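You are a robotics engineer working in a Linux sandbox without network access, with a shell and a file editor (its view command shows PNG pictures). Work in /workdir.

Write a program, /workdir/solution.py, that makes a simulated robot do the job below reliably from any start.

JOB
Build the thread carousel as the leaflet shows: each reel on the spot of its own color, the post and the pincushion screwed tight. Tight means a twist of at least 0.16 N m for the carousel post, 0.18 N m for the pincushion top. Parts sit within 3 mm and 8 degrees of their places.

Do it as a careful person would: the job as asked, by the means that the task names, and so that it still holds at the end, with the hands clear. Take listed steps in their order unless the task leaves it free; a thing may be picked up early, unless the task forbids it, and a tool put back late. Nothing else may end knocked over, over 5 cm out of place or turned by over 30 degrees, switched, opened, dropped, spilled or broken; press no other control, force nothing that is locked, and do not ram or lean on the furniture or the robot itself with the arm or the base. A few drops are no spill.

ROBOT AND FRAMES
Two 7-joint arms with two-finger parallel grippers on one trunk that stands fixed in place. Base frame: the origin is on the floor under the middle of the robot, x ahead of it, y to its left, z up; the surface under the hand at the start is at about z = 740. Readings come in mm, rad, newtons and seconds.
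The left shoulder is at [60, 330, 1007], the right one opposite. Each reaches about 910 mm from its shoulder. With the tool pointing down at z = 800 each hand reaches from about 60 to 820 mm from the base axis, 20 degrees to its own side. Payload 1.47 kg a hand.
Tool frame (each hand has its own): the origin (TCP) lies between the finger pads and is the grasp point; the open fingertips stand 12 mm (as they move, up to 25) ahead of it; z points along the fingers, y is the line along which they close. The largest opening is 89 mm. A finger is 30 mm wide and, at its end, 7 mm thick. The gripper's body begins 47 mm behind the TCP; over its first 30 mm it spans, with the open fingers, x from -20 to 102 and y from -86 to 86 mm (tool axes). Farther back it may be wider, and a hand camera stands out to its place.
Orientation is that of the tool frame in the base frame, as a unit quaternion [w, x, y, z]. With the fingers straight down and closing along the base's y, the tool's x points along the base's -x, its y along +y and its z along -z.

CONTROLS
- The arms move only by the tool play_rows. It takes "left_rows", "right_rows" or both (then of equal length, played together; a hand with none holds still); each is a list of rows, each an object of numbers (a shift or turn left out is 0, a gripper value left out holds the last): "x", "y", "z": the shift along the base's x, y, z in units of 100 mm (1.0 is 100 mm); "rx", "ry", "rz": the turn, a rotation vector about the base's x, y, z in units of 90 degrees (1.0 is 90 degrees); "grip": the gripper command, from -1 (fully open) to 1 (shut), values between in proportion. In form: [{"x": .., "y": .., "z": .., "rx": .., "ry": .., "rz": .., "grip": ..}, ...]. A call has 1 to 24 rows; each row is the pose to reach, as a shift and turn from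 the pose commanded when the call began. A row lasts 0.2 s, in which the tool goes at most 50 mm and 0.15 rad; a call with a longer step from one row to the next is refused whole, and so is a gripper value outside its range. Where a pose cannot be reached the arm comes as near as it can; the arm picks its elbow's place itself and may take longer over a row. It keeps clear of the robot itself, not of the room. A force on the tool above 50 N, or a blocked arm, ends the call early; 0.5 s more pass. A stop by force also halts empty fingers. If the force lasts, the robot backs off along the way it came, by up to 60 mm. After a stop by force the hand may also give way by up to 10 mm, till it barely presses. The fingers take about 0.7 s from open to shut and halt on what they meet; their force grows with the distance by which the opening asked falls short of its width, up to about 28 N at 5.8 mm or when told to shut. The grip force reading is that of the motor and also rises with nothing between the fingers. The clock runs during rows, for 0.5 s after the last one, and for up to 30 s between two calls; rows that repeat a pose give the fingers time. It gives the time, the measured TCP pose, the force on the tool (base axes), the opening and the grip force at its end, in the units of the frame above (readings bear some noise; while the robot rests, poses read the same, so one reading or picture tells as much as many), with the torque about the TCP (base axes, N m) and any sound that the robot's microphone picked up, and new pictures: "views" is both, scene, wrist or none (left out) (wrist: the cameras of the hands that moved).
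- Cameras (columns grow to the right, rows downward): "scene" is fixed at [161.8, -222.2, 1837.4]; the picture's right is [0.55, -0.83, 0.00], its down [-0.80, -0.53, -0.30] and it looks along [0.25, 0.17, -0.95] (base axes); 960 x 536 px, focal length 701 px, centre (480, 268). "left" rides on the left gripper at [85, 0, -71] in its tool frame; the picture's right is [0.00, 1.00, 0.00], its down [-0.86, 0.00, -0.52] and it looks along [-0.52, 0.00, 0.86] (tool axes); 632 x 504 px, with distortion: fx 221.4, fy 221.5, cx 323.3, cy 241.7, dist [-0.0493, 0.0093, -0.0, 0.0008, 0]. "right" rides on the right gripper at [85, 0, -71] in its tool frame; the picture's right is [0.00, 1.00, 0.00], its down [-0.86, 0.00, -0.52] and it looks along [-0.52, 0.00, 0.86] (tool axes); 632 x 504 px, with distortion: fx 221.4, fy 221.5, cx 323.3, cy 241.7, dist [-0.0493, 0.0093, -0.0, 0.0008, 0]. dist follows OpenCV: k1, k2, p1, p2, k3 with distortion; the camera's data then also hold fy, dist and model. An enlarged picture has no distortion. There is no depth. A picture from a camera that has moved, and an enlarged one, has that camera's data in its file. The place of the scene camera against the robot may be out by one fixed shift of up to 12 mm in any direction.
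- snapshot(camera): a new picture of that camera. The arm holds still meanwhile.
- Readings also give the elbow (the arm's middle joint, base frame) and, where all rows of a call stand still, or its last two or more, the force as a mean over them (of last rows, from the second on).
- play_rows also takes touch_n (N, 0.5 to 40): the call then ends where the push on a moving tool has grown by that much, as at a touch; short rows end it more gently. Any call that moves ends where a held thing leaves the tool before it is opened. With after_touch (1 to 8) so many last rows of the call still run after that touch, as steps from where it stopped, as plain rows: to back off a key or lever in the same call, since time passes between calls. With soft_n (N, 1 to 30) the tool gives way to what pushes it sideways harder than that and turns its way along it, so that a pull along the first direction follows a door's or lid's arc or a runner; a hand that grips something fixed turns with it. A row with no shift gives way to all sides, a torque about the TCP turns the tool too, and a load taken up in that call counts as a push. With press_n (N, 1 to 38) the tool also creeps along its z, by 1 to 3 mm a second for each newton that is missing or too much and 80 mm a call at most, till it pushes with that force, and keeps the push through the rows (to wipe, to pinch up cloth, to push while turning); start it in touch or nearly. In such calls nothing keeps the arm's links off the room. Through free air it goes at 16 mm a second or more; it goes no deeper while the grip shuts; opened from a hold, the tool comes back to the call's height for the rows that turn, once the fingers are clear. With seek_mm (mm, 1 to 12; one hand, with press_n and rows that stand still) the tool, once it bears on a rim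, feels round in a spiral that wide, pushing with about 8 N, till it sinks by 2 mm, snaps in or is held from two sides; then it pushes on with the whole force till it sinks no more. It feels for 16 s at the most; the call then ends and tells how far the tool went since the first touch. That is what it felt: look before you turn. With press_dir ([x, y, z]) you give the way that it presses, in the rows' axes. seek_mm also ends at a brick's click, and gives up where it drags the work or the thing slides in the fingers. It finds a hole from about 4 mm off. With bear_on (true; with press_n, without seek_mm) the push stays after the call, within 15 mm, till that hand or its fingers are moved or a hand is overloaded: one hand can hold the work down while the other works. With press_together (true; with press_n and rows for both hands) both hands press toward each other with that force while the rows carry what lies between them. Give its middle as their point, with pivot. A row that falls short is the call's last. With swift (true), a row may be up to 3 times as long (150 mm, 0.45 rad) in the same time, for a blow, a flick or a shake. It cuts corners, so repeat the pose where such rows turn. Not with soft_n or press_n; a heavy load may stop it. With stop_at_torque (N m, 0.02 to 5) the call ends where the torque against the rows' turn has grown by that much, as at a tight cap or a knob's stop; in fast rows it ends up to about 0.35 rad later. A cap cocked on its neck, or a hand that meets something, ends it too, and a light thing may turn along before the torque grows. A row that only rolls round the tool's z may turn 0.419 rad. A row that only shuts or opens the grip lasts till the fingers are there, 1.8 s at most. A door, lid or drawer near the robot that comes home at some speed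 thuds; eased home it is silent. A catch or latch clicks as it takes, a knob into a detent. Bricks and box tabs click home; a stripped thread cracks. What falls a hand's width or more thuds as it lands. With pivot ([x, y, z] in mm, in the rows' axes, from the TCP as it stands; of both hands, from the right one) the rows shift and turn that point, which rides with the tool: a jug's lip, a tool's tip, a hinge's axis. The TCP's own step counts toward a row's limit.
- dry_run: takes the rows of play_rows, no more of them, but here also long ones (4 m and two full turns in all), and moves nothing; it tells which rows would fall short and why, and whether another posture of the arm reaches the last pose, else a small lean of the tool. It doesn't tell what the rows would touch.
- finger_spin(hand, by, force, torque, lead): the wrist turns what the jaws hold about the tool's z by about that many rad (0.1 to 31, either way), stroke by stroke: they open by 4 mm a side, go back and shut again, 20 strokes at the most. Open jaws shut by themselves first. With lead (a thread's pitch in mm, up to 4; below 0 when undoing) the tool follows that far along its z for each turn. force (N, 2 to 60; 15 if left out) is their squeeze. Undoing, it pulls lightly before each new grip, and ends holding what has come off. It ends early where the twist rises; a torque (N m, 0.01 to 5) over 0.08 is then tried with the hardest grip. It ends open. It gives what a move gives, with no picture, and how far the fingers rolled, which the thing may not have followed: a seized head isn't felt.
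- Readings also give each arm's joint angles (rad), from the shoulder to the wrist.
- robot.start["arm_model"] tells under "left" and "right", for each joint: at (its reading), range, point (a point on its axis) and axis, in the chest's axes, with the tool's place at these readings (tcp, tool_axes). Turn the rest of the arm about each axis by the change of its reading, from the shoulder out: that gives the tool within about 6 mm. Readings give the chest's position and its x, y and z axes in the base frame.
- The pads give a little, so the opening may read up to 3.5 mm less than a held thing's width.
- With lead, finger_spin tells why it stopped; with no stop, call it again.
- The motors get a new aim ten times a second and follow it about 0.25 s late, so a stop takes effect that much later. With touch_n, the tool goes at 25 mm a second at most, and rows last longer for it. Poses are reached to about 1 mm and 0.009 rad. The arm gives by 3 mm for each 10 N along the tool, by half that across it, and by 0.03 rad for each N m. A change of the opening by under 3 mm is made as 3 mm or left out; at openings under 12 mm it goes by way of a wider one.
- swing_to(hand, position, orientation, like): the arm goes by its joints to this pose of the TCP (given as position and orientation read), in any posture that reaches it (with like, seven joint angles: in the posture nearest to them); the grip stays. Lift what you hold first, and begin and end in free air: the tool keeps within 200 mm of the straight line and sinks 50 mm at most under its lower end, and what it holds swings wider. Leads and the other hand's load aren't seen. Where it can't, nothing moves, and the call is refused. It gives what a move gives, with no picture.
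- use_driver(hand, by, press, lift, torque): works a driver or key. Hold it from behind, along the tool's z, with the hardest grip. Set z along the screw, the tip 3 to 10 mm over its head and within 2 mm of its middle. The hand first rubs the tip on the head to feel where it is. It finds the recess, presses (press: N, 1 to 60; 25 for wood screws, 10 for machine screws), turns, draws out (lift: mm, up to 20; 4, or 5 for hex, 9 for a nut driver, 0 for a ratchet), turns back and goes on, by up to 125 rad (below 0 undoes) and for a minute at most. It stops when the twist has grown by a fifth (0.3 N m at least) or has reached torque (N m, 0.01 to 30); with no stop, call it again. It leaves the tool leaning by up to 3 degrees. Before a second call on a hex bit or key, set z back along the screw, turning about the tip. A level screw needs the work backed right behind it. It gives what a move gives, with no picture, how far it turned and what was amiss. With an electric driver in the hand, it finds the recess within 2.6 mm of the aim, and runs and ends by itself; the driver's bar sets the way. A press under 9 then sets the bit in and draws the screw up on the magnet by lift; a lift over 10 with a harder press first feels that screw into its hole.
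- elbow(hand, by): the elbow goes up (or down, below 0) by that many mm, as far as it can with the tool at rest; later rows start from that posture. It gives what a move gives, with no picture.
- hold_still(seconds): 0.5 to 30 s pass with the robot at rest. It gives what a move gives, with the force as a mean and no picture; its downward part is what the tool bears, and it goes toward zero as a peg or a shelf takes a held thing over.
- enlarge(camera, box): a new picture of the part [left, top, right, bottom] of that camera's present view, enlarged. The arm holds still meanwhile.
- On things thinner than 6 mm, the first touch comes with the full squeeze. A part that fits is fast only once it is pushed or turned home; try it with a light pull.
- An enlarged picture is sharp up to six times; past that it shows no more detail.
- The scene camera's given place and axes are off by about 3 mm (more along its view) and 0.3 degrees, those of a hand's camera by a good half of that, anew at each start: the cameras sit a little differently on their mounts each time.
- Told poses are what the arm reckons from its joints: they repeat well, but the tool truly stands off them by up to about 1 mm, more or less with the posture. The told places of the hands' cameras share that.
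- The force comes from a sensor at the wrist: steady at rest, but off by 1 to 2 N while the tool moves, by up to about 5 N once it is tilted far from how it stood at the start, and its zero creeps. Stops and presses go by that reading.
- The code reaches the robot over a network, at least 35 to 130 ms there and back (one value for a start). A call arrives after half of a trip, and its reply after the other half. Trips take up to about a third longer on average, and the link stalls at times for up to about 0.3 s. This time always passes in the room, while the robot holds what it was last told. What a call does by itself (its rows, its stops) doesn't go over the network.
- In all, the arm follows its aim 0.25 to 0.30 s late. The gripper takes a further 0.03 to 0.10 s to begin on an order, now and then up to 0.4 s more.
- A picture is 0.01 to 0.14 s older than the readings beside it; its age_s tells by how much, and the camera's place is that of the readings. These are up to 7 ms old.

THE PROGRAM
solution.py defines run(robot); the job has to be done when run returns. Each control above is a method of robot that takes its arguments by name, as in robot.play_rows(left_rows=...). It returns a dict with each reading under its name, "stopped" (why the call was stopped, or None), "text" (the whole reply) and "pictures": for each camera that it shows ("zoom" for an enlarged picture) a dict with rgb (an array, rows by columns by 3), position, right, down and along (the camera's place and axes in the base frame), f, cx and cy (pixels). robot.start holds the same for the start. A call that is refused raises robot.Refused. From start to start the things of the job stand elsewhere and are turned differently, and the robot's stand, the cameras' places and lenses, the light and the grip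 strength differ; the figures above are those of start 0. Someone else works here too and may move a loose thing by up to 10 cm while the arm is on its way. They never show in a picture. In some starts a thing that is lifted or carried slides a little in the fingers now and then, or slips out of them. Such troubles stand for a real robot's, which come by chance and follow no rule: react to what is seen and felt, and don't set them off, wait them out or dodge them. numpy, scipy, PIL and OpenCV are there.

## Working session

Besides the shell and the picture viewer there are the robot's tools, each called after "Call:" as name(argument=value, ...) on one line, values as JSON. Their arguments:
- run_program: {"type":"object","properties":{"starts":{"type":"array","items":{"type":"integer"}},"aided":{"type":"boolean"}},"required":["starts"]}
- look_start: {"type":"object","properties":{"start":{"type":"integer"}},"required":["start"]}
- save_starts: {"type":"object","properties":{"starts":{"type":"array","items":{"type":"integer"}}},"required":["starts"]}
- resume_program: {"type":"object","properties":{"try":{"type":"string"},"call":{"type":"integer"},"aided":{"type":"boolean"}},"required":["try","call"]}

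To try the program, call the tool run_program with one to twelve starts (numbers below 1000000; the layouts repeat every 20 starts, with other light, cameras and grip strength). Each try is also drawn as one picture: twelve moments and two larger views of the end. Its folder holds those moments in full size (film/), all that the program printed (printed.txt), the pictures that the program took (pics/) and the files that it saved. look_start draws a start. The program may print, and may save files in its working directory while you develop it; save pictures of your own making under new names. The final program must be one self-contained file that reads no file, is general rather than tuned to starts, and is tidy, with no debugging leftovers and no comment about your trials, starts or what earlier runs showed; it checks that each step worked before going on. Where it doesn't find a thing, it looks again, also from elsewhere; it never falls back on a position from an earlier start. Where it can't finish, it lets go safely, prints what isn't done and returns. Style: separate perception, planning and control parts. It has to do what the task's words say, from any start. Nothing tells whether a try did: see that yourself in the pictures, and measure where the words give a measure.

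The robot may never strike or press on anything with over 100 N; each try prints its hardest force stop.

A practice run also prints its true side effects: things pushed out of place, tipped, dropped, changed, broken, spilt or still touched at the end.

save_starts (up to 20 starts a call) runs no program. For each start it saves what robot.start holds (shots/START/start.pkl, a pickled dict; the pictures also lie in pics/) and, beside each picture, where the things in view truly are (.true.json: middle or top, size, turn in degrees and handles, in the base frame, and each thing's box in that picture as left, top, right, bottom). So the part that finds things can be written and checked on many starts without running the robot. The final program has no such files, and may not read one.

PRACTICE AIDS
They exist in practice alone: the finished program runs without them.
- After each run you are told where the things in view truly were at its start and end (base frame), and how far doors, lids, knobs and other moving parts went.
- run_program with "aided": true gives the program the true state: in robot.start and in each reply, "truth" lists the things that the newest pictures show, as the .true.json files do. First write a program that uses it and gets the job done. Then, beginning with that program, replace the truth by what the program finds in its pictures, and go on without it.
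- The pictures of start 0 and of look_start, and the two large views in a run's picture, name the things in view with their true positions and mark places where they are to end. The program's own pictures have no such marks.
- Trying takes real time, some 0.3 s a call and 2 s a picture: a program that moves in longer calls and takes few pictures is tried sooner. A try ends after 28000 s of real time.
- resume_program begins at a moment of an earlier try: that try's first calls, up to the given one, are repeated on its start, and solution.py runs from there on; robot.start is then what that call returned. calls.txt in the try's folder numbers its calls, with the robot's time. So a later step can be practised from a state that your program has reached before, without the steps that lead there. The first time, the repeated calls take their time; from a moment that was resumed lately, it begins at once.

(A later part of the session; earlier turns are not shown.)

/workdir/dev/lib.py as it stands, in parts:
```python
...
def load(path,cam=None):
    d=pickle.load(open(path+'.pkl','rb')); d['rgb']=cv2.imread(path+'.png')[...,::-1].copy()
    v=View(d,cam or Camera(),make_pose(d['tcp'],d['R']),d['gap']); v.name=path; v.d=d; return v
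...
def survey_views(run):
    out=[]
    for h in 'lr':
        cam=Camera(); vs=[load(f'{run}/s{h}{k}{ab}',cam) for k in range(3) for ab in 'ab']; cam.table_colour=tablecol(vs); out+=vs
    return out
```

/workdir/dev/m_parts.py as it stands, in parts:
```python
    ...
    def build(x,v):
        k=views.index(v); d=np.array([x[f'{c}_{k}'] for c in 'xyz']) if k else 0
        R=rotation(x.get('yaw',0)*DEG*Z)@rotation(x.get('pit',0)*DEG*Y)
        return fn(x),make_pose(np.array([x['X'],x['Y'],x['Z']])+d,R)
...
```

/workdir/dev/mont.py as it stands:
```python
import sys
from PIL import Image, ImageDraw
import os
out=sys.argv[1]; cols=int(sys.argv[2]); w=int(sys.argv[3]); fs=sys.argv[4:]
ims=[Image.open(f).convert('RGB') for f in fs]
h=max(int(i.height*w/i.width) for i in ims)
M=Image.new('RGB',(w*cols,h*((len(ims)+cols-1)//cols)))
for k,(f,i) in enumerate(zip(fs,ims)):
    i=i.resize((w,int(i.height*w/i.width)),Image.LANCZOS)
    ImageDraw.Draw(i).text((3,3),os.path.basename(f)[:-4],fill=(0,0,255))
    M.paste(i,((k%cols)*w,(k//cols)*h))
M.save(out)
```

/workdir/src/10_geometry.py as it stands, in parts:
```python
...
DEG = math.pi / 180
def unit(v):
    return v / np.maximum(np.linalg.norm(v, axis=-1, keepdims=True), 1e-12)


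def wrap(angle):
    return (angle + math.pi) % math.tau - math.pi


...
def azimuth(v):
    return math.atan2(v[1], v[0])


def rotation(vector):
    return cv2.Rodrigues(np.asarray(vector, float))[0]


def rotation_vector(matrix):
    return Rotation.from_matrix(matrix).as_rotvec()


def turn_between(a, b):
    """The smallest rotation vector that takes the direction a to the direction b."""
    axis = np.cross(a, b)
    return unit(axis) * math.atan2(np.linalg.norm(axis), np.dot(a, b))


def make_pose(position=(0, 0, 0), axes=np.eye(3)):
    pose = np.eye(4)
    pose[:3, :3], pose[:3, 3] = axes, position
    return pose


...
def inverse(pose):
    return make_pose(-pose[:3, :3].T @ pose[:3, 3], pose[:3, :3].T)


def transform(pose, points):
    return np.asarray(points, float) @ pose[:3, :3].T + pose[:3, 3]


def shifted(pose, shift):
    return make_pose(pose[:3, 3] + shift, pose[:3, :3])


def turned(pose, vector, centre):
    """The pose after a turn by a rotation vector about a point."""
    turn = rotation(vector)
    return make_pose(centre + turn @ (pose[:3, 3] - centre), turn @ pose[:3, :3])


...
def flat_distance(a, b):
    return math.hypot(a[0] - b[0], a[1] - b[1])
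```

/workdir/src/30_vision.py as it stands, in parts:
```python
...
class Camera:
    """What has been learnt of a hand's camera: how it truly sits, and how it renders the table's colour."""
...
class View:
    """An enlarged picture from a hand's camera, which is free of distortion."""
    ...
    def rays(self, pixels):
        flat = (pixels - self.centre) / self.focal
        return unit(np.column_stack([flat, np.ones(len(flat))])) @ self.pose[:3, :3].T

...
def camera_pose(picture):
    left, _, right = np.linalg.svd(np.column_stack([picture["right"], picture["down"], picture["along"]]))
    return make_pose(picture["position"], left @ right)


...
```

View /workdir/tmp/m.png

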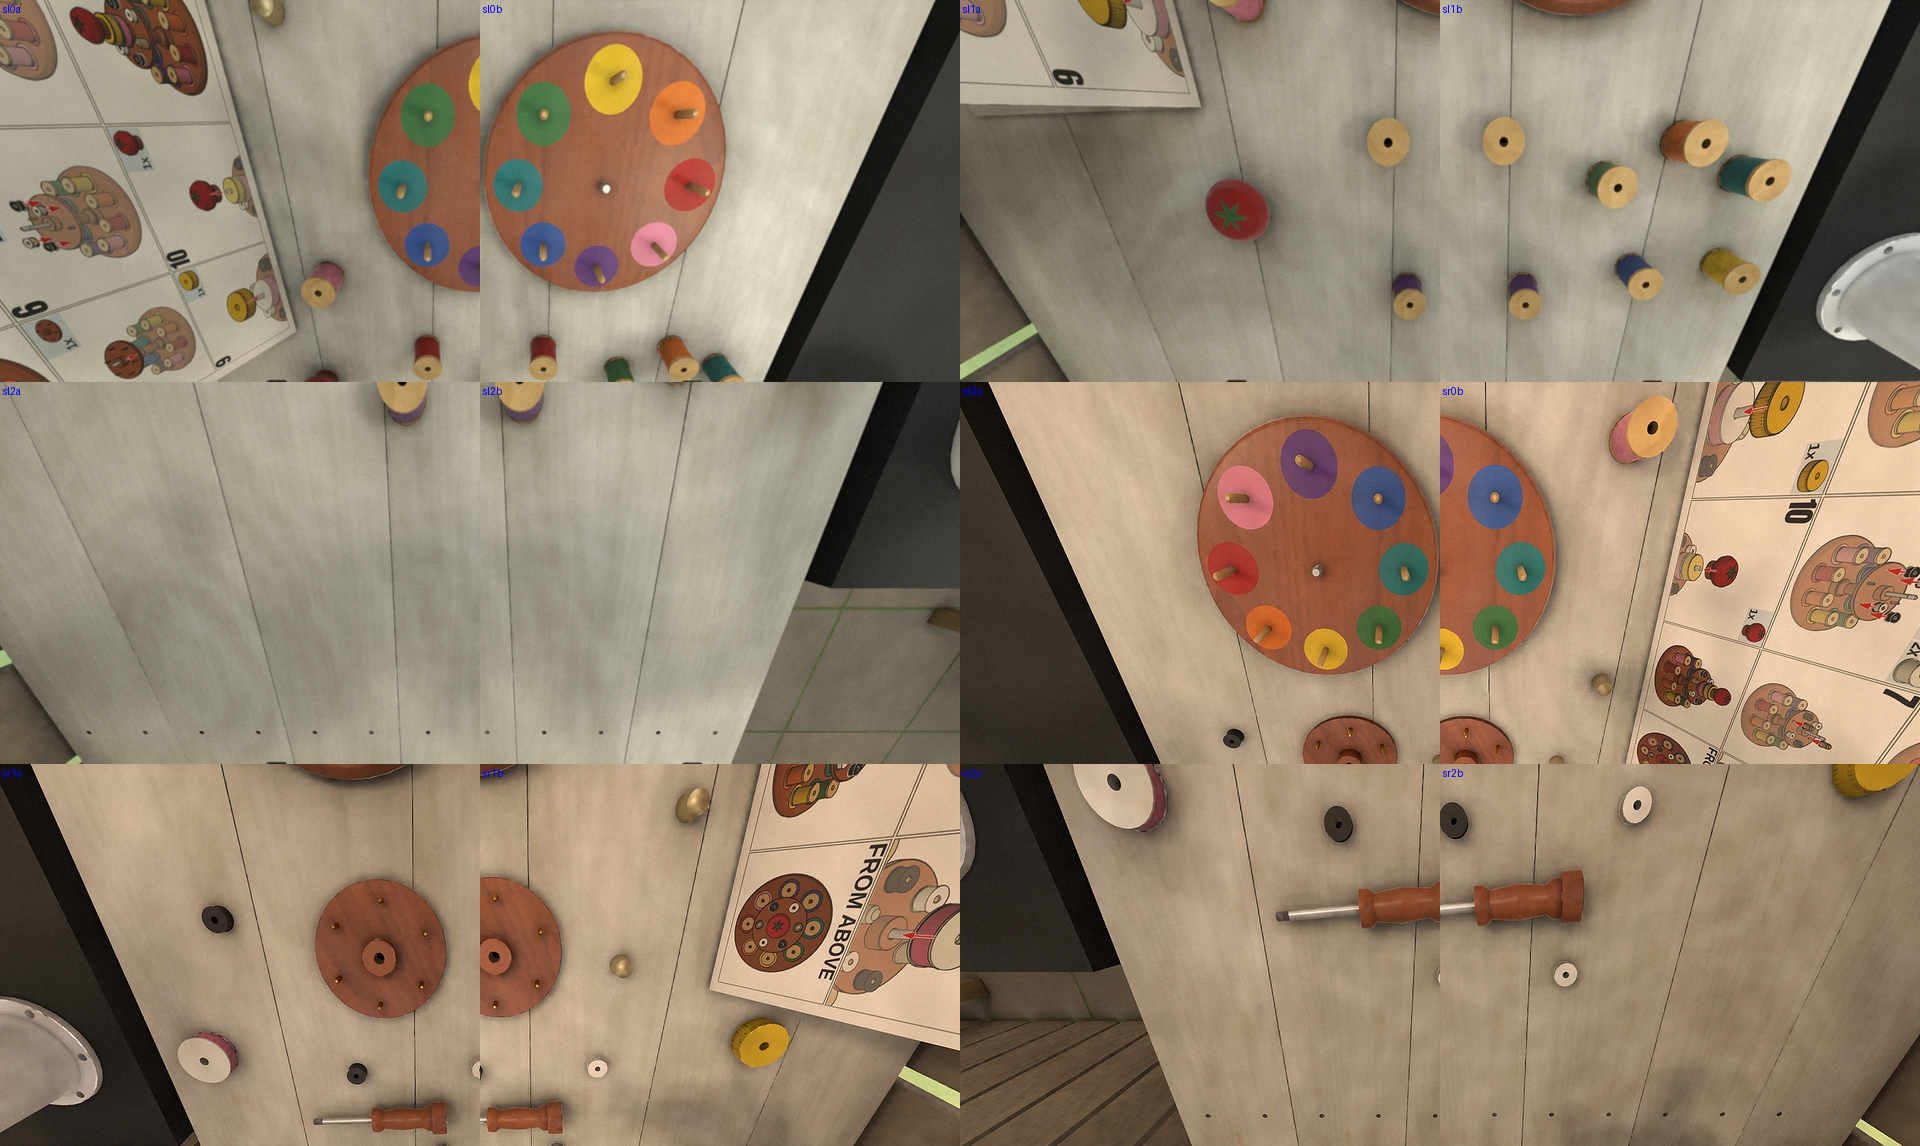

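```bash
cd /workdir && python dev/mont.py tmp/m.png 5 384 runs/007_start?/leaf.png; python dev/mont.py tmp/m2.png 4 480 $(for i in $(seq 0 19); do echo shots/$i/pics/000_scene.png; done); ls shots/1/pics
```

```text
000_left.json
000_left.png
000_left.true.json
000_right.json
000_right.png
000_right.true.json
000_scene.json
000_scene.png
000_scene.true.json
```

View /workdir/tmp/m.png

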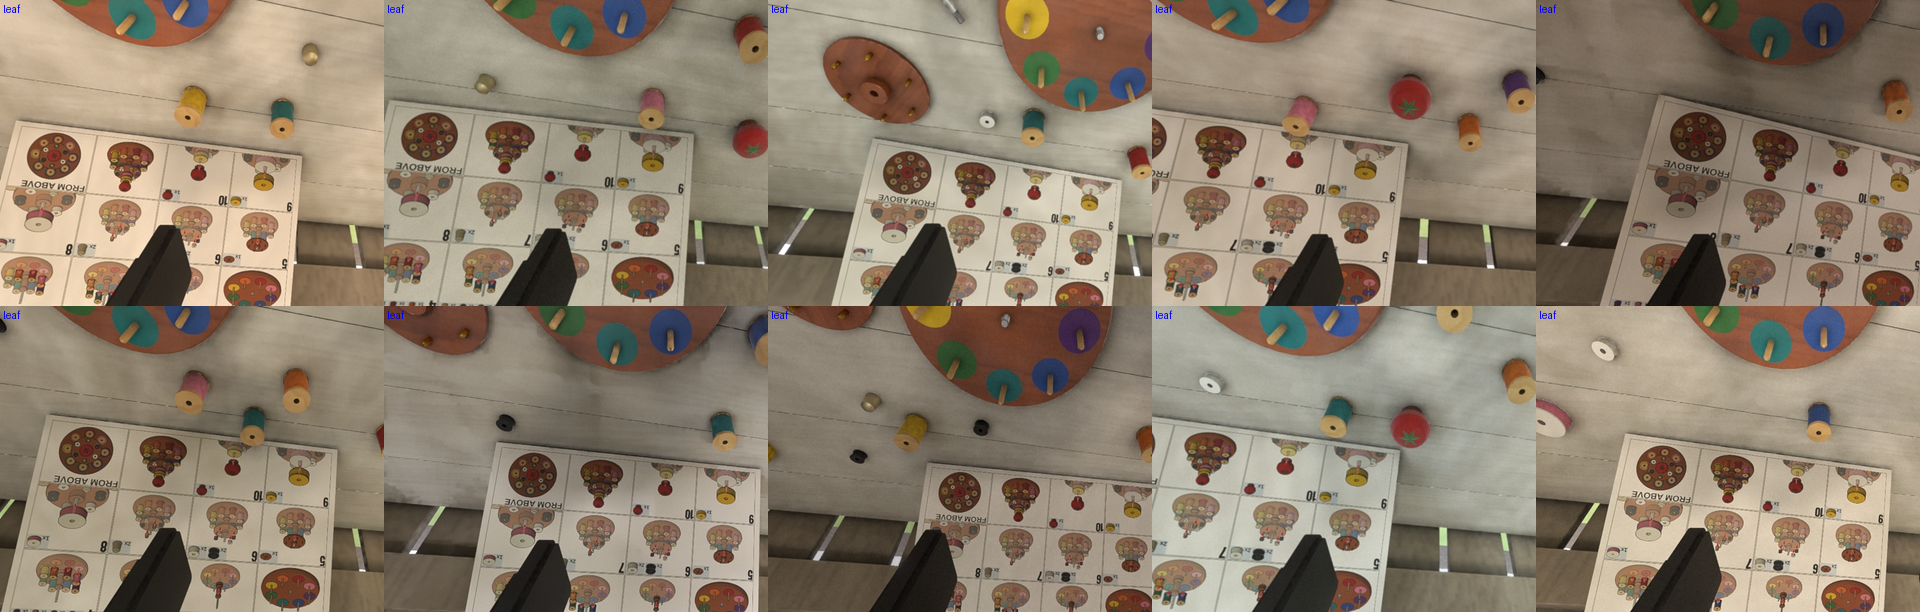

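View /workdir/tmp/m2.png

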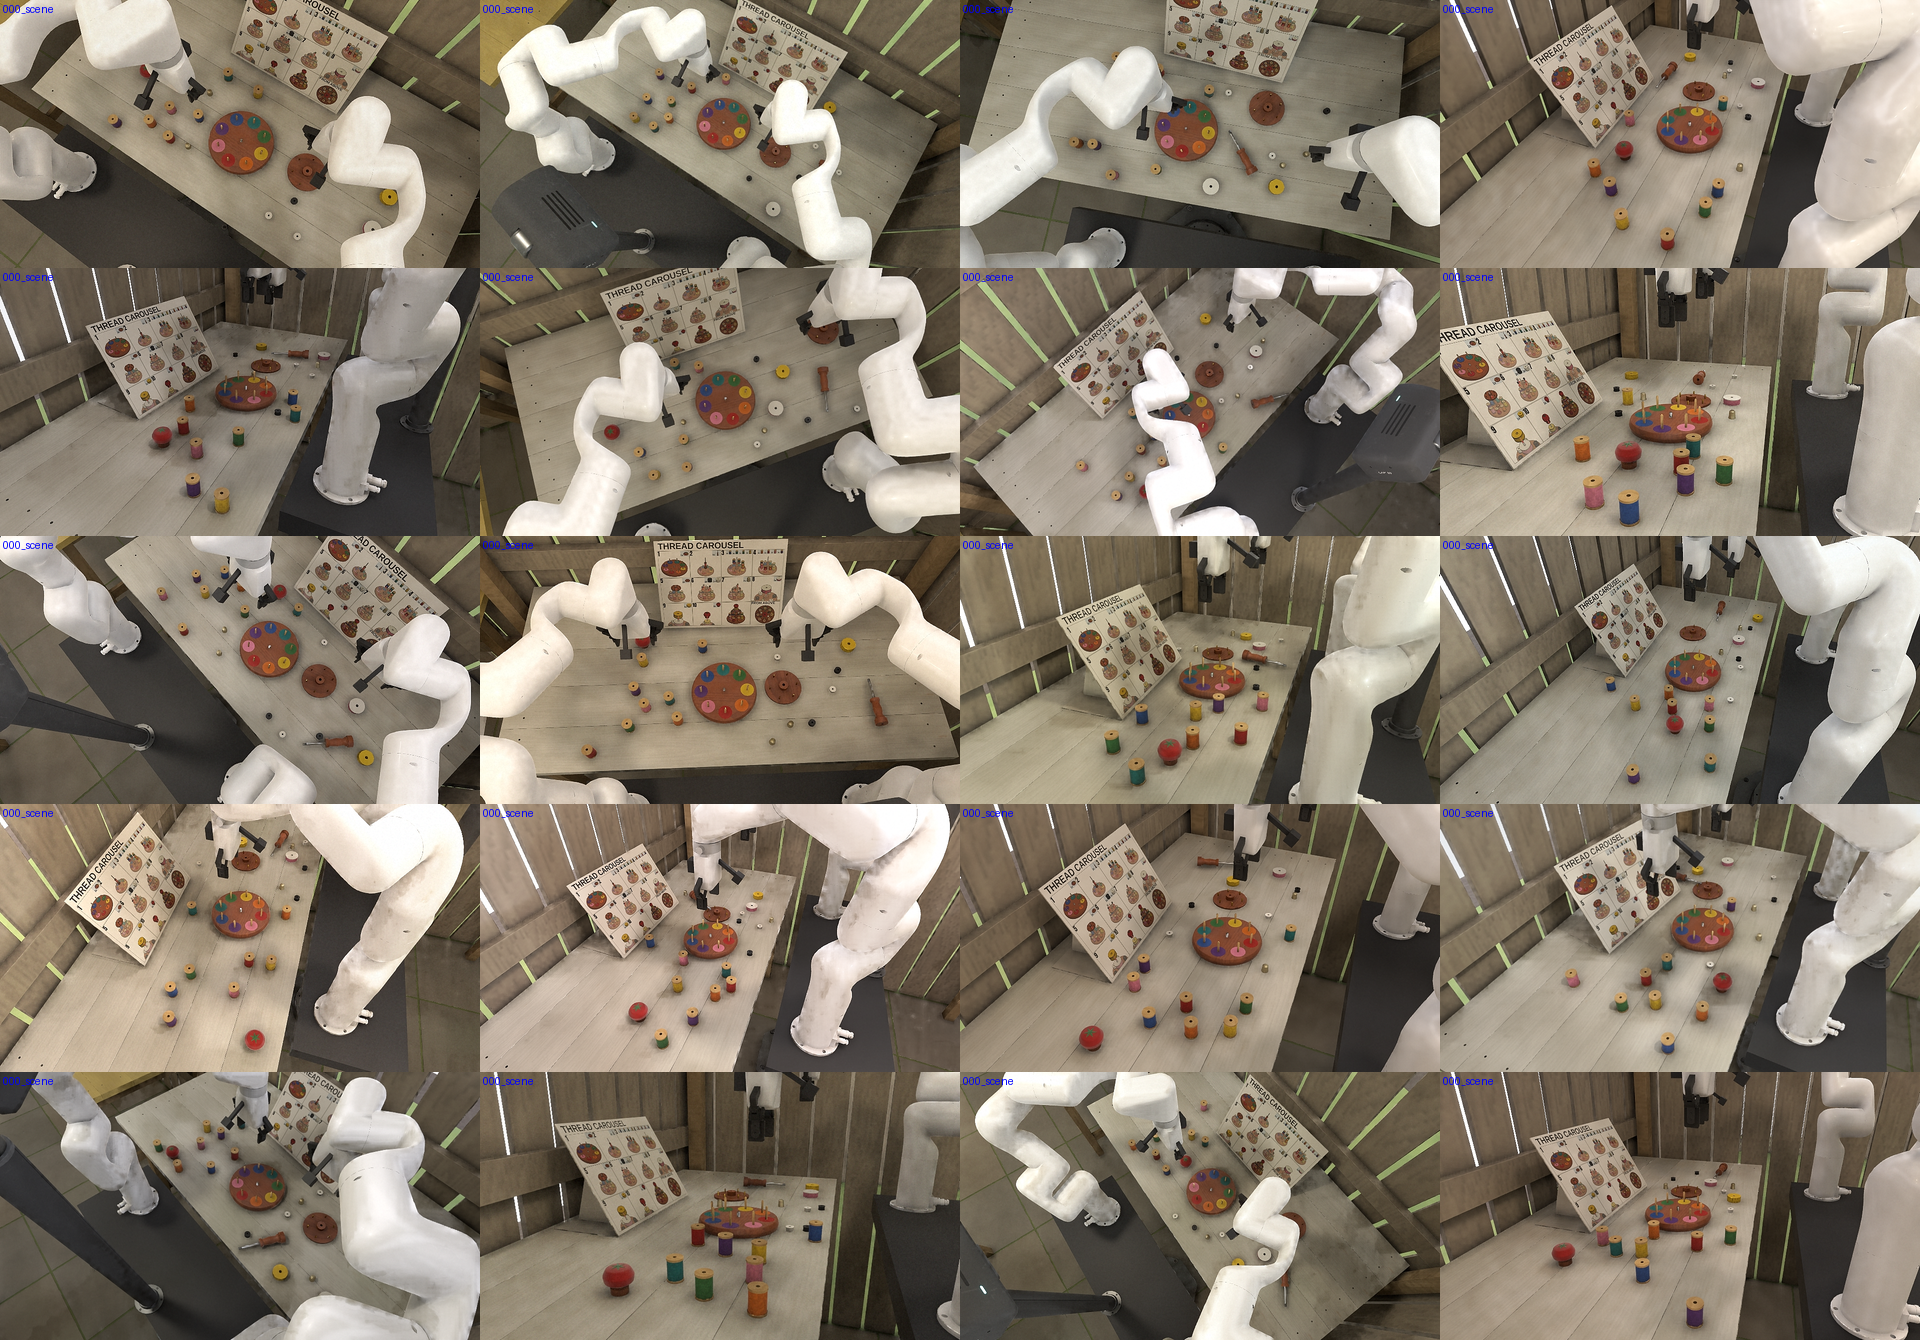

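```bash
cd /workdir && cat > dev/t_leaf.py <<'EOF'
exec(open('/workdir/dev/lib.py').read())
import itertools
sift=cv2.SIFT_create(1500)
for i in range(10):
    vs=[v for v in survey_views(f'runs/007_start{i}') if v.name[-4:] in ('sl0a','sl1a','sr0b','sr1b')]
    t0=time.time()
    F=[sift.detectAndCompute(cv2.cvtColor(v.rgb,cv2.COLOR_RGB2GRAY),None) for v in vs]
    pts=[]; cnt=[]
    for (a,(ka,da)),(b,(kb,db)) in itertools.combinations(zip(vs,F),2):
        m=[x for x,y in cv2.BFMatcher().knnMatch(da,db,k=2) if x.distance<0.8*y.distance]
        if not m: cnt.append(0); continue
        ra=a.rays(np.array([ka[x.queryIdx].pt for x in m])); rb=b.rays(np.array([kb[x.trainIdx].pt for x in m]))
        n=np.cross(ra,rb); d=b.eye-a.eye; nn=(n*n).sum(1)+1e-12
        ta=(np.cross(d,rb)*n).sum(1)/nn; tb=(np.cross(d,ra)*n).sum(1)/nn
        A=a.eye+ta[:,None]*ra; B=b.eye+tb[:,None]*rb
        ok=(np.linalg.norm(A-B,axis=1)<6)&(ta>80)&(ta<700)&(A[:,2]>750)
        pts.append((A+B)[ok]/2); cnt.append(int(ok.sum()))
    P=np.vstack(pts)
    best=None; rng=np.random.default_rng(0)
    for _ in range(300):
        s=P[rng.choice(len(P),3,replace=False)]; n=unit(np.cross(s[1]-s[0],s[2]-s[0]))
        if not .2<abs(n[2])<.8: continue
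        inl=np.abs((P-s[0])@n)<4
        if best is None or inl.sum()>best.sum(): best=inl
    Q=P[best]; c=Q.mean(0); n=np.linalg.svd(Q-c)[2][2]; n*=np.sign(n[2])
    u=unit(np.cross(Z,n)); w=np.cross(n,u)
    foot=c+w*(740-c[2])/w[2]
    print(i,cnt,len(Q),'lean',round(math.asin(n[2])/DEG,1),'az',round(azimuth(-n)/DEG,1),'foot',foot,'u',np.percentile((Q-foot)@u,[0,100]),'w',np.percentile((Q-foot)@w,[0,100]),round(time.time()-t0,2))
EOF
python dev/t_leaf.py
```

```text
0 [11, 31, 0, 1, 0, 3] 30 lean 30.7 az -0.5 foot [669.92  54.62 740.  ] u [-92.28 157.57] w [ 17.26 100.29] 0.25
1 [5, 53, 0, 0, 0, 2] 21 lean 30.7 az 2.6 foot [613.04   7.56 740.  ] u [-98.2  113.64] w [ 33.33 126.12] 0.24
2 [4, 24, 0, 0, 0, 0] 12 lean 30.6 az -6.8 foot [707.6   71.59 740.  ] u [-110.4    83.06] w [12.34 87.68] 0.24
3 [0, 0, 0, 0, 0, 30] 12 lean 32.9 az 120.6 foot [ 504.67 -446.63  740.  ] u [-82.95  54.44] w [164.32 329.73] 0.24
4 [0, 95, 0, 0, 0, 1] 81 lean 30.8 az -7.1 foot [605.84  -3.54 740.  ] u [-94.4   87.78] w [ 15.   147.13] 0.24
5 [2, 0, 0, 0, 0, 14] 9 lean 24.1 az 67.4 foot [ 361.94 -462.17  740.  ] u [-42.76 147.38] w [ 75.51 284.63] 0.18
6 [8, 22, 0, 0, 0, 1] 21 lean 31.2 az 1.7 foot [671.58  47.67 740.  ] u [-149.53  111.8 ] w [ 26.65 102.8 ] 0.23
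7 [6, 17, 0, 0, 0, 3] 9 lean 29.1 az 1.5 foot [716.55 138.05 740.  ] u [-58.42 144.84] w [16.53 57.22] 0.23
8 [1, 37, 0, 0, 0, 1] 26 lean 29.1 az 2.4 foot [659.83  -7.23 740.  ] u [-64.45  80.01] w [12.82 97.82] 0.24
9 [6, 38, 1, 0, 0, 3] 25 lean 29.2 az 0.0 foot [680.45  11.12 740.  ] u [-179.74  149.16] w [ 12.46 118.98] 0.23
```

```bash
cd /workdir && python - <<'EOF'
import pickle,numpy as np
for i in (0,3,8):
    s=pickle.load(open(f'shots/{i}/start.pkl','rb'))
    print(i,[k for k in s])
    print(s['arm_model']['left'] if i==0 else '')
    print(s['left_position'],s['right_position'],s['left_joint angles'],s['right_joint angles'],s.get('chest position'))
for i in range(20):
    s=pickle.load(open(f'shots/{i}/start.pkl','rb')); print(i,s['left_position'],s['right_position'])
EOF
cat runs/007_start3/calls.txt | head -12 | cut -c1-300; cat runs/005_start0/printed.txt | head -30 | cut -c1-400
```

```text
0 ['stopped', 'text', 'time_s', 'left_position', 'left_orientation', 'left_ft_force', 'left_torque', 'left_finger_gap', 'left_grasp_force', 'left_joint angles', 'left_elbow', 'right_position', 'right_orientation', 'right_ft_force', 'right_torque', 'right_finger_gap', 'right_grasp_force', 'right_joint angles', 'right_elbow', 'chest position', 'chest axes', 'pictures', 'arm_model']
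{'at': [0.75311, -0.28972, -0.10821, 1.99561, -0.03124, 1.43396, -2.48744], 'range': [[-3.05433, 3.05433], [-2.02458, 2.05949], [-3.05433, 3.05433], [-0.05236, 3.15905], [-3.05433, 3.05433], [-1.65806, 3.10669], [-3.05433, 3.05433]], 'point': [[60.0, 330.0, 0.0], [60.0, 330.0, 0.0], [-1.1, 387.2, 280.8], [39.3, 357.2, 295.7], [318.5, 146.3, 325.8], [318.5, 146.3, 325.8], [378.9, 100.1, 228.8]], 'axis': [[0.0, 0.0, -1.0], [0.6839, 0.7295, 0.0], [0.2084, -0.1953, -0.9583], [0.6045, 0.796, -0.0308], [-0.7865, 0.6024, 0.1362], [0.6081, 0.7938, 0.0], [-0.0002, 0.0001, 1.0]], 'slides': [False, False, False, False, False, False, False], 'tcp': [378.9, 100.1, 79.0], 'tool_axes': [[-1.0, -0.0005, -0.0002], [-0.0005, 1.0, -0.0001], [0.0002, -0.0001, -1.0]]}
[379.0, 100.1, 1086.1] [455.7, -283.9, 1010.7] [0.754, -0.29, -0.108, 1.995, -0.031, 1.435, -2.487] [1.222, -0.489, -0.93, 2.173, -0.403, 1.299, -2.676] [-0.0, -0.1, 1006.9]
3 ['stopped', 'text', 'time_s', 'left_position', 'left_orientation', 'left_ft_force', 'left_torque', 'left_finger_gap', 'left_grasp_force', 'left_joint angles', 'left_elbow', 'right_position', 'right_orientation', 'right_ft_force', 'right_torque', 'right_finger_gap', 'right_grasp_force', 'right_joint angles', 'right_elbow', 'chest position', 'chest axes', 'pictures', 'arm_model']

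[388.1, -50.9, 1092.2] [319.6, -426.0, 1045.5] [0.717, 0.091, 0.154, 1.576, -0.014, 1.477, -2.271] [-1.026, -0.812, 0.454, 2.403, 0.326, 1.501, 2.417] [-0.0, 0.1, 1006.8]
8 ['stopped', 'text', 'time_s', 'left_position', 'left_orientation', 'left_ft_force', 'left_torque', 'left_finger_gap', 'left_grasp_force', 'left_joint angles', 'left_elbow', 'right_position', 'right_orientation', 'right_ft_force', 'right_torque', 'right_finger_gap', 'right_grasp_force', 'right_joint angles', 'right_elbow', 'chest position', 'chest axes', 'pictures', 'arm_model']

[390.7, 28.1, 1093.2] [518.8, -331.0, 993.2] [0.597, -0.105, 0.136, 1.796, 0.01, 1.447, -2.412] [-1.459, 0.728, 1.805, 1.974, -0.714, 1.419, -2.59] [-0.0, 0.1, 1006.9]
0 [379.0, 100.1, 1086.1] [455.7, -283.9, 1010.7]
1 [447.4, 119.1, 1043.9] [421.6, -190.8, 1040.2]
2 [484.5, 224.8, 989.1] [408.9, -216.6, 1089.5]
3 [388.1, -50.9, 1092.2] [319.6, -426.0, 1045.5]
4 [377.6, 101.0, 1090.9] [423.9, -185.6, 1016.7]
5 [444.2, 129.3, 994.0] [470.4, -334.3, 1058.0]
6 [445.9, 124.1, 1022.6] [485.0, -288.8, 983.6]
7 [439.6, 144.5, 1021.8] [434.0, -161.3, 1055.4]
8 [390.7, 28.1, 1093.2] [518.8, -331.0, 993.2]
9 [491.2, 293.6, 983.5] [443.5, -132.3, 1033.0]
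10 [388.0, 55.2, 1053.3] [361.2, -289.8, 1083.3]
11 [463.3, -7.6, 1092.0] [442.6, -463.0, 991.4]
12 [457.5, 66.4, 986.3] [410.8, -340.6, 1020.5]
13 [440.4, 142.3, 990.3] [415.7, -203.2, 1087.0]
14 [461.6, 28.1, 1052.6] [389.3, -319.8, 1071.7]
15 [481.0, 263.1, 1012.8] [453.0, -96.6, 1039.8]
16 [435.1, 157.7, 989.8] [441.2, -140.2, 1032.5]
17 [440.4, 142.5, 995.0] [390.7, -248.3, 1067.7]
18 [382.5, 261.4, 1065.4] [453.0, -95.3, 1024.9]
19 [429.6, 171.9, 1072.1] [542.9, -333.9, 987.9]
1 2.8 s play_rows
2 5.8 s play_rows
3 5.9 s enlarge
4 6.1 s enlarge
5 7.9 s play_rows
6 8.0 s enlarge
7 8.2 s enlarge
8 10.0 s play_rows
9 10.1 s enlarge
10 10.3 s enlarge
11 14.1 s play_rows
12 14.2 s enlarge
{'stopped': None, 'text': 'right hand would fall short: row 2, 3 (row 2: joint 1 at its end (1 is at the shoulder); short by 221.0 mm and 0.0 rad; another posture of the arm reaches the last pose)', 'right hand would fall short': 'row 2, 3 (row 2: joint 1 at its end (1 is at the shoulder); short by 221.0 mm and 0.0 rad; another posture of the arm reaches the last pose)', 'truth': [{'name': 'quilti
{'stopped': None, 'text': 'every row is in reach', 'every row is in reach': '', 'truth': [{'name': 'quilting thread reel', 'centre': [309.0, 149.0, 763.0], 'size': [32.0, 30.0, 46.0], 'yaw': 75.0, 'tilt': 0, 'foot_top_z': [740.0, 786.0]}, {'name': 'quilting thread reel', 'centre': [318.0, 232.0, 763.0], 'size': [32.0, 30.0, 46.0], 'yaw': -160.0, 'tilt': 0, 'foot_top_z': [740.0, 786.0]}, {'name': '
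[ 420.   -122.45 1040.44] [419.8, -123.3, 1040.2] [0.471, -0.367, -0.346, 2.423, 0.951, 1.129, 1.25]
-1 88.8 [420.1, 99.8, 929.7] 32.2
0 44.4 [420.2, 99.8, 929.8] 33.8
0.35 29.1 [420.2, 99.8, 929.8] 35.1
0.6 17.2 0.0 39.5
1 0.0 21.8 40.5
-0.5 67.2 0.0 41.9
0.1 40.0 0.1 43.1
0.2 35.2 0.2 44.1
0.5 22.0 0.1 45.1
x
[[ 0.   0.5  1.1 -0.1  0.   0.  -1.   0.1  0.8 -0.7  0.1]
 [ 0.  -1.1  0.5 -0.1  0.   0.  -0.2  0.1  0.5 -0.6  0.2]
 [ 0.  -0.2  0.1  0.   0.   0.   1.1 -0.1 -0.3  0.2  0. ]]
y
[[-0.8  0.   0.   0.   0.   0.   0.   0.   0.   0.   0. ]
 [ 0.7  0.   0.   0.   0.   0.   0.   0.   0.   0.   0. ]
 [ 0.2 -0.1  0.   0.   0.   0.   0.   0.   0.   0.   0. ]]
z
[[ 0.   0.   0.   0.1  0.1 -0.2  0.   0.   0.   0.   0. ]
 [ 0.   0.   0.   0.   0.  -0.1  0.   0.   0.   0.   0. ]
 [ 0.   0.   0.   1.1 -0.1 -1.1  0.1  0.   0.   0.   0. ]]
[[  0.8  -0.2  -0.1  -0.9   0.9  -0.4   0.    0. ]
 [ -0.3   0.1   0.   -0.6   1.1  -0.7   0.3  -0.1]
 [ -9.8 -10.6 -10.  -10.4  10.6   9.5 -10.2  -9.2]]
['stopped', 'text', 'time_s', 'left_position', 'left_orientation', 'left_ft_force', 'left_torque', 'left_finger_gap', 'left_grasp_force', 'left_joint angles', 'left_elbow', 'right_position', 'right_orientation', 'right_ft_force', 'right_torque', 'right_finger_gap', 'right_grasp_force', 'right_joint angles', 'right_elbow', "left joints allow a turn about the tool's z of", 'chest position', 'chest a
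```

```bash
cd /workdir && cat > src/50_stance.py <<'EOF'


# =============================================================================
# Planning: how the hand is held, and the ways between two poses
# =============================================================================

ROW_SHIFT, ROW_TURN = 45.0, 0.135
WRIST_BEHIND_TCP, LEAST_RADIUS = 230.0, 250.0


def tool_pose(position, yaw, tilt=(0, 0, 0)):
    """The fingers point down and the camera looks toward the yaw; then the hand is tilted by a rotation vector."""
    return make_pose(position, rotation(tilt) @ rotation(yaw * Z) @ TOOL_DOWN)


def yaw_and_tilt(tool):
    tilt = turn_between(-Z, tool[:3, 2])
    return azimuth(rotation(-tilt) @ tool[:3, :3] @ -X), tilt


class Shoulder:
    """A rough model of an arm: enough to keep its wrist's roll within range and its hand within reach."""

    def __init__(self, position):
        self.position = np.array([position[0], position[1], 0.0])
        self.sign = math.copysign(1, position[1])

    def bearing(self, tool):
        return azimuth(transform(tool, -WRIST_BEHIND_TCP * Z) - self.position)

    def radius(self, tool):
        return flat_distance(transform(tool, -WRIST_BEHIND_TCP * Z), self.position)

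    def roll(self, tool):
        return wrap(self.sign * (yaw_and_tilt(tool)[0] - self.bearing(tool)) - math.pi)

    def posture(self, tool):
        """Joint angles like those of the usual posture, elbow up, at a pose."""
        return [-self.sign * self.bearing(tool), 0.0, 0.0, 2.0, 0.0, 1.2, self.roll(tool)]

    def way(self, start, goal, step=ROW_SHIFT, turn=ROW_TURN):
        """Poses in short steps from start to goal. They skirt the shoulder, and the wrist never rolls past its stop."""
        (first_yaw, first_tilt), (_, last_tilt) = yaw_and_tilt(start), yaw_and_tilt(goal)
        swing = self.sign * (self.roll(goal) - self.roll(start)) + self.bearing(goal) - self.bearing(start)
        least = min(LEAST_RADIUS, *(flat_distance(pose[:3, 3], self.position) for pose in (start, goal)))

        def between(share):
            position = start[:3, 3] + share * (goal[:3, 3] - start[:3, 3])
            outward = (position - self.position) * [1, 1, 0]
            position = position + unit(outward) * max(least - np.linalg.norm(outward), 0)
            return tool_pose(position, first_yaw + share * swing, first_tilt + share * (last_tilt - first_tilt))

        count = 1
        while True:
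            poses = [between(share) for share in np.linspace(0, 1, count + 1)]
            excess = max(max(np.linalg.norm(shift) / step, np.linalg.norm(vector) / turn)
                         for shift, vector in map(difference, poses, poses[1:]))
            if excess <= 1:
                return poses[1:]
            count = max(count + 1, int(count * excess))
EOF
cat >> src/10_geometry.py <<'EOF'


def difference(start, goal):
    """The shift and the rotation vector that lead from one pose to another."""
    return goal[:3, 3] - start[:3, 3], rotation_vector(goal[:3, :3] @ start[:3, :3].T)
EOF
cat > src/60_arm.py <<'EOF'


# =============================================================================
# Control: one arm with its gripper and its camera
# =============================================================================

class Trouble(Exception):
    """A step has not worked out."""


class Arm:
    ROWS_A_CALL = 22

    def __init__(self, robot, side):
        self.robot, self.side, self.reading = robot, side, dict(robot.start)
        self.shoulder = Shoulder(robot.start["arm_model"][side]["point"][0])
        self.camera, self.lens = Camera(), robot.start["pictures"][side]
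        self.mount = inverse(self.pose) @ camera_pose(self.lens)
        self.aim, self.stopped = self.pose, None

    def read(self, name):
        return self.reading[f"{self.side}_{name}"]

    @property
    def pose(self):
        w, x, y, z = self.read("orientation")
        return make_pose(self.read("position"), Rotation.from_quat([x, y, z, w]).as_matrix())

    @property
    def gap(self):
        return self.read("finger_gap")

    def call(self, control, **arguments):
        reply = getattr(self.robot, control)(**arguments)
        self.reading.update(reply)
        self.stopped = reply["stopped"]
        return reply

    def rows(self, poses):
        steps = (difference(self.aim, pose) for pose in poses)
        return [dict(zip(("x", "y", "z", "rx", "ry", "rz"), [*map(float, shift / 100), *map(float, vector / (90 * DEG))]))
                for shift, vector in steps]

    def reaches(self, *goals):
        """Whether the arm can go through these poses in turn."""
        poses = []
        for start, goal in zip((self.aim, *goals), goals):
            poses += self.shoulder.way(start, goal, 200, 1.2)
        return "fall short" not in self.robot.dry_run(**{f"{self.side}_rows": self.rows(poses[:24])})["text"]

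    def play(self, poses, **options):
        """Plays poses as rows, and keeps track of the pose that the arm aims at. False if the rows were stopped."""
        self.call("play_rows", **{f"{self.side}_rows": self.rows(poses)}, **options)
        shift, vector = difference(poses[-1], self.pose)
        if self.stopped or np.linalg.norm(shift) > 1.5 or np.linalg.norm(vector) > 0.015:
            self.aim = self.pose
        else:
            self.aim = shifted(turned(poses[-1], 0.25 * vector, poses[-1][:3, 3]), 0.25 * shift)
        return not self.stopped

    def advance(self, goal, step=ROW_SHIFT, **options):
        """Moves toward a pose. False if something stopped the hand."""
        poses = self.shoulder.way(self.aim, goal, step) + [goal]
        calls = np.array_split(poses, math.ceil(len(poses) / self.ROWS_A_CALL))
        return all(self.play(part, **options) for part in calls)

    def move(self, goal, **options):
        """Moves to a pose and checks that the hand has got there."""
        if not self.advance(goal, **options):
            raise Trouble(f"the {self.side} hand was stopped: {self.stopped}")
        shift, vector = difference(goal, self.pose)
        if np.linalg.norm(shift) > 4 or np.linalg.norm(vector) > 0.05:
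            raise Trouble(f"the {self.side} hand fell short by {np.linalg.norm(shift):.0f} mm")

    def swing(self, goal):
        """Goes to a pose by the joints, into the usual posture."""
        x, y, z, w = map(float, Rotation.from_matrix(goal[:3, :3]).as_quat())
        self.call("swing_to", hand=self.side, position=goal[:3, 3].tolist(), orientation=[w, x, y, z],
                  like=self.shoulder.posture(goal))
        self.aim = self.pose

    def open(self, gap):
        self.call("play_rows", **{f"{self.side}_rows": [{"grip": 1 - 2 * min(gap / FULL_GAP, 1.0)}]})

    def shut(self):
        self.open(0)

    def enlarge(self, box):
        picture = self.call("enlarge", camera=self.side, box=[float(edge) for edge in box])["pictures"]["zoom"]
        return View(picture, self.camera, self.pose, self.gap)

    def look(self, points, margin=15.0):
        """A view that frames the points with a margin, as far as the camera sees them."""
        local = transform(inverse(self.pose @ self.mount), points)
        local[:, 2] = np.maximum(local[:, 2], 0.45 * np.linalg.norm(local, axis=1))
        lens, size = self.lens, np.array(self.lens["rgb"].shape[1::-1])
        matrix = np.array([[lens["f"], 0, lens["cx"]], [0, lens["f"], lens["cy"]], [0, 0, 1]])
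        pixels = cv2.projectPoints(local, np.zeros(3), np.zeros(3), matrix, np.array(lens["dist"], float))[0][:, 0]
        border = margin * lens["f"] / np.median(local[:, 2])
        low, high = np.clip(pixels.min(0) - border, 0, size), np.clip(pixels.max(0) + border, 0, size)
        half = size / 2 * np.clip(((high - low) / size).max(), 1 / 6, 0.99)
        centre = np.clip((low + high) / 2, half + 1, size - half - 1)
        return self.enlarge([*(centre - half), *(centre + half)])
EOF
cat > dev/hooks.py <<'EOF'


# ---- dev hooks ----
import pickle, time, traceback
np.set_printoptions(precision=2, suppress=True, linewidth=200)
_count = [0]
_enlarge = Arm.enlarge
def _saving(self, box):
    view = _enlarge(self, box)
    d = dict(self.reading["pictures"]["zoom"]); rgb = d.pop("rgb")
    d.update(tcp=self.pose[:3, 3], R=self.pose[:3, :3], gap=self.gap, q=self.read("joint angles"), side=self.side,
             time=self.reading["time_s"], correction=self.camera.correction, table=self.camera.table_colour, truth=self.reading.get("truth"))
    view.name = f"v{_count[0]:03d}"; _count[0] += 1
    cv2.imwrite(view.name + ".jpg", np.asarray(rgb)[..., ::-1], [cv2.IMWRITE_JPEG_QUALITY, 97])
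    pickle.dump(d, open(view.name + ".pkl", "wb"))
    return view
Arm.enlarge = _saving
_run = run
def run(robot):
    try:
        _run(robot)
    except Exception:
        print(traceback.format_exc())
    print(" " * 3000)
EOF
cat > dev/build.sh <<'EOF'
#!/bin/bash
# build.sh [extra files...] : dev build with hooks;  build.sh final : clean build
cd /workdir
if [ "$1" = final ]; then cat src/*.py > solution.py; else cat src/*.py "$@" dev/hooks.py > solution.py; fi
python -m py_compile solution.py && wc -l solution.py
EOF
chmod +x dev/build.sh
cat > dev/p6.py <<'EOF'

def run(robot):
    arms=[Arm(robot,s) for s in ('left','right')]
    park=lambda a: tool_pose([340,a.shoulder.sign*480,1000],a.shoulder.sign*90*DEG)
    for a in arms:
        a.swing(park(a)); print(a.side,a.reading['time_s'],a.read('position'),a.read('joint angles'),a.shoulder.posture(park(a)),a.stopped)
    for a in arms:
        s=a.shoulder.sign
        for x,y in ((440,480),(480,270),(480,60),(480,-30)):
            a.move(tool_pose([x,s*y,1000],s*90*DEG))
            print(a.read('position'),a.read('joint angles'),a.shoulder.roll(a.pose))
            a.enlarge([50,35,360,282]); a.enlarge([286,35,596,282])
        a.move(park(a))
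EOF
python -c "
import pickle;s=pickle.load(open('shots/0/start.pkl','rb'));print({k:v for k,v in s['pictures']['left'].items() if k!='rgb'})"
dev/build.sh dev/p6.py; df -h /workdir | tail -1; du -sh runs
```

```text
{'position': array([ 293.5,   99.8, 1157.2]), 'right': array([ 7.e-04,  1.e+00, -5.e-04]), 'down': array([ 8.555e-01, -3.000e-04,  5.178e-01]), 'along': array([ 5.178e-01, -8.000e-04, -8.555e-01]), 'f': 221.4, 'cx': 323.3, 'cy': 241.7, 'fy': 221.5, 'dist': array([-0.0493,  0.0093, -0.    ,  0.0008,  0.    ]), 'model': 'radial', 'age_s': 0.047}
787 solution.py
/dev/vda        252G  1.8G   80G   3% /
245M	runs
```

```bash
cd /workdir && ls src dev && wc -l solution.py && tail -45 solution.py | head -20
```

```text
dev:
build.sh
geo.py
hooks.py
lib.py
m_base.py
m_col.py
m_parts.py
measure.py
mont.py
p1.py
p2.py
p3.py
p4.py
p5.py
p6.py
probe_lib.py
t_col.py
t_leaf.py

src:
00_head.py
10_geometry.py
15_shapes.py
20_parts.py
30_vision.py
50_stance.py
60_arm.py
787 solution.py
        lens, size = self.lens, np.array(self.lens["rgb"].shape[1::-1])
        matrix = np.array([[lens["f"], 0, lens["cx"]], [0, lens["f"], lens["cy"]], [0, 0, 1]])
        pixels = cv2.projectPoints(local, np.zeros(3), np.zeros(3), matrix, np.array(lens["dist"], float))[0][:, 0]
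        border = margin * lens["f"] / np.median(local[:, 2])
        low, high = np.clip(pixels.min(0) - border, 0, size), np.clip(pixels.max(0) + border, 0, size)
        half = size / 2 * np.clip(((high - low) / size).max(), 1 / 6, 0.99)
        centre = np.clip((low + high) / 2, half + 1, size - half - 1)
        return self.enlarge([*(centre - half), *(centre + half)])

def run(robot):
    arms=[Arm(robot,s) for s in ('left','right')]
    park=lambda a: tool_pose([340,a.shoulder.sign*480,1000],a.shoulder.sign*90*DEG)
    for a in arms:
        a.swing(park(a)); print(a.side,a.reading['time_s'],a.read('position'),a.read('joint angles'),a.shoulder.posture(park(a)),a.stopped)
    for a in arms:
        s=a.shoulder.sign
        for x,y in ((440,480),(480,270),(480,60),(480,-30)):
            a.move(tool_pose([x,s*y,1000],s*90*DEG))
            print(a.read('position'),a.read('joint angles'),a.shoulder.roll(a.pose))
            a.enlarge([50,35,360,282]); a.enlarge([286,35,596,282])
```

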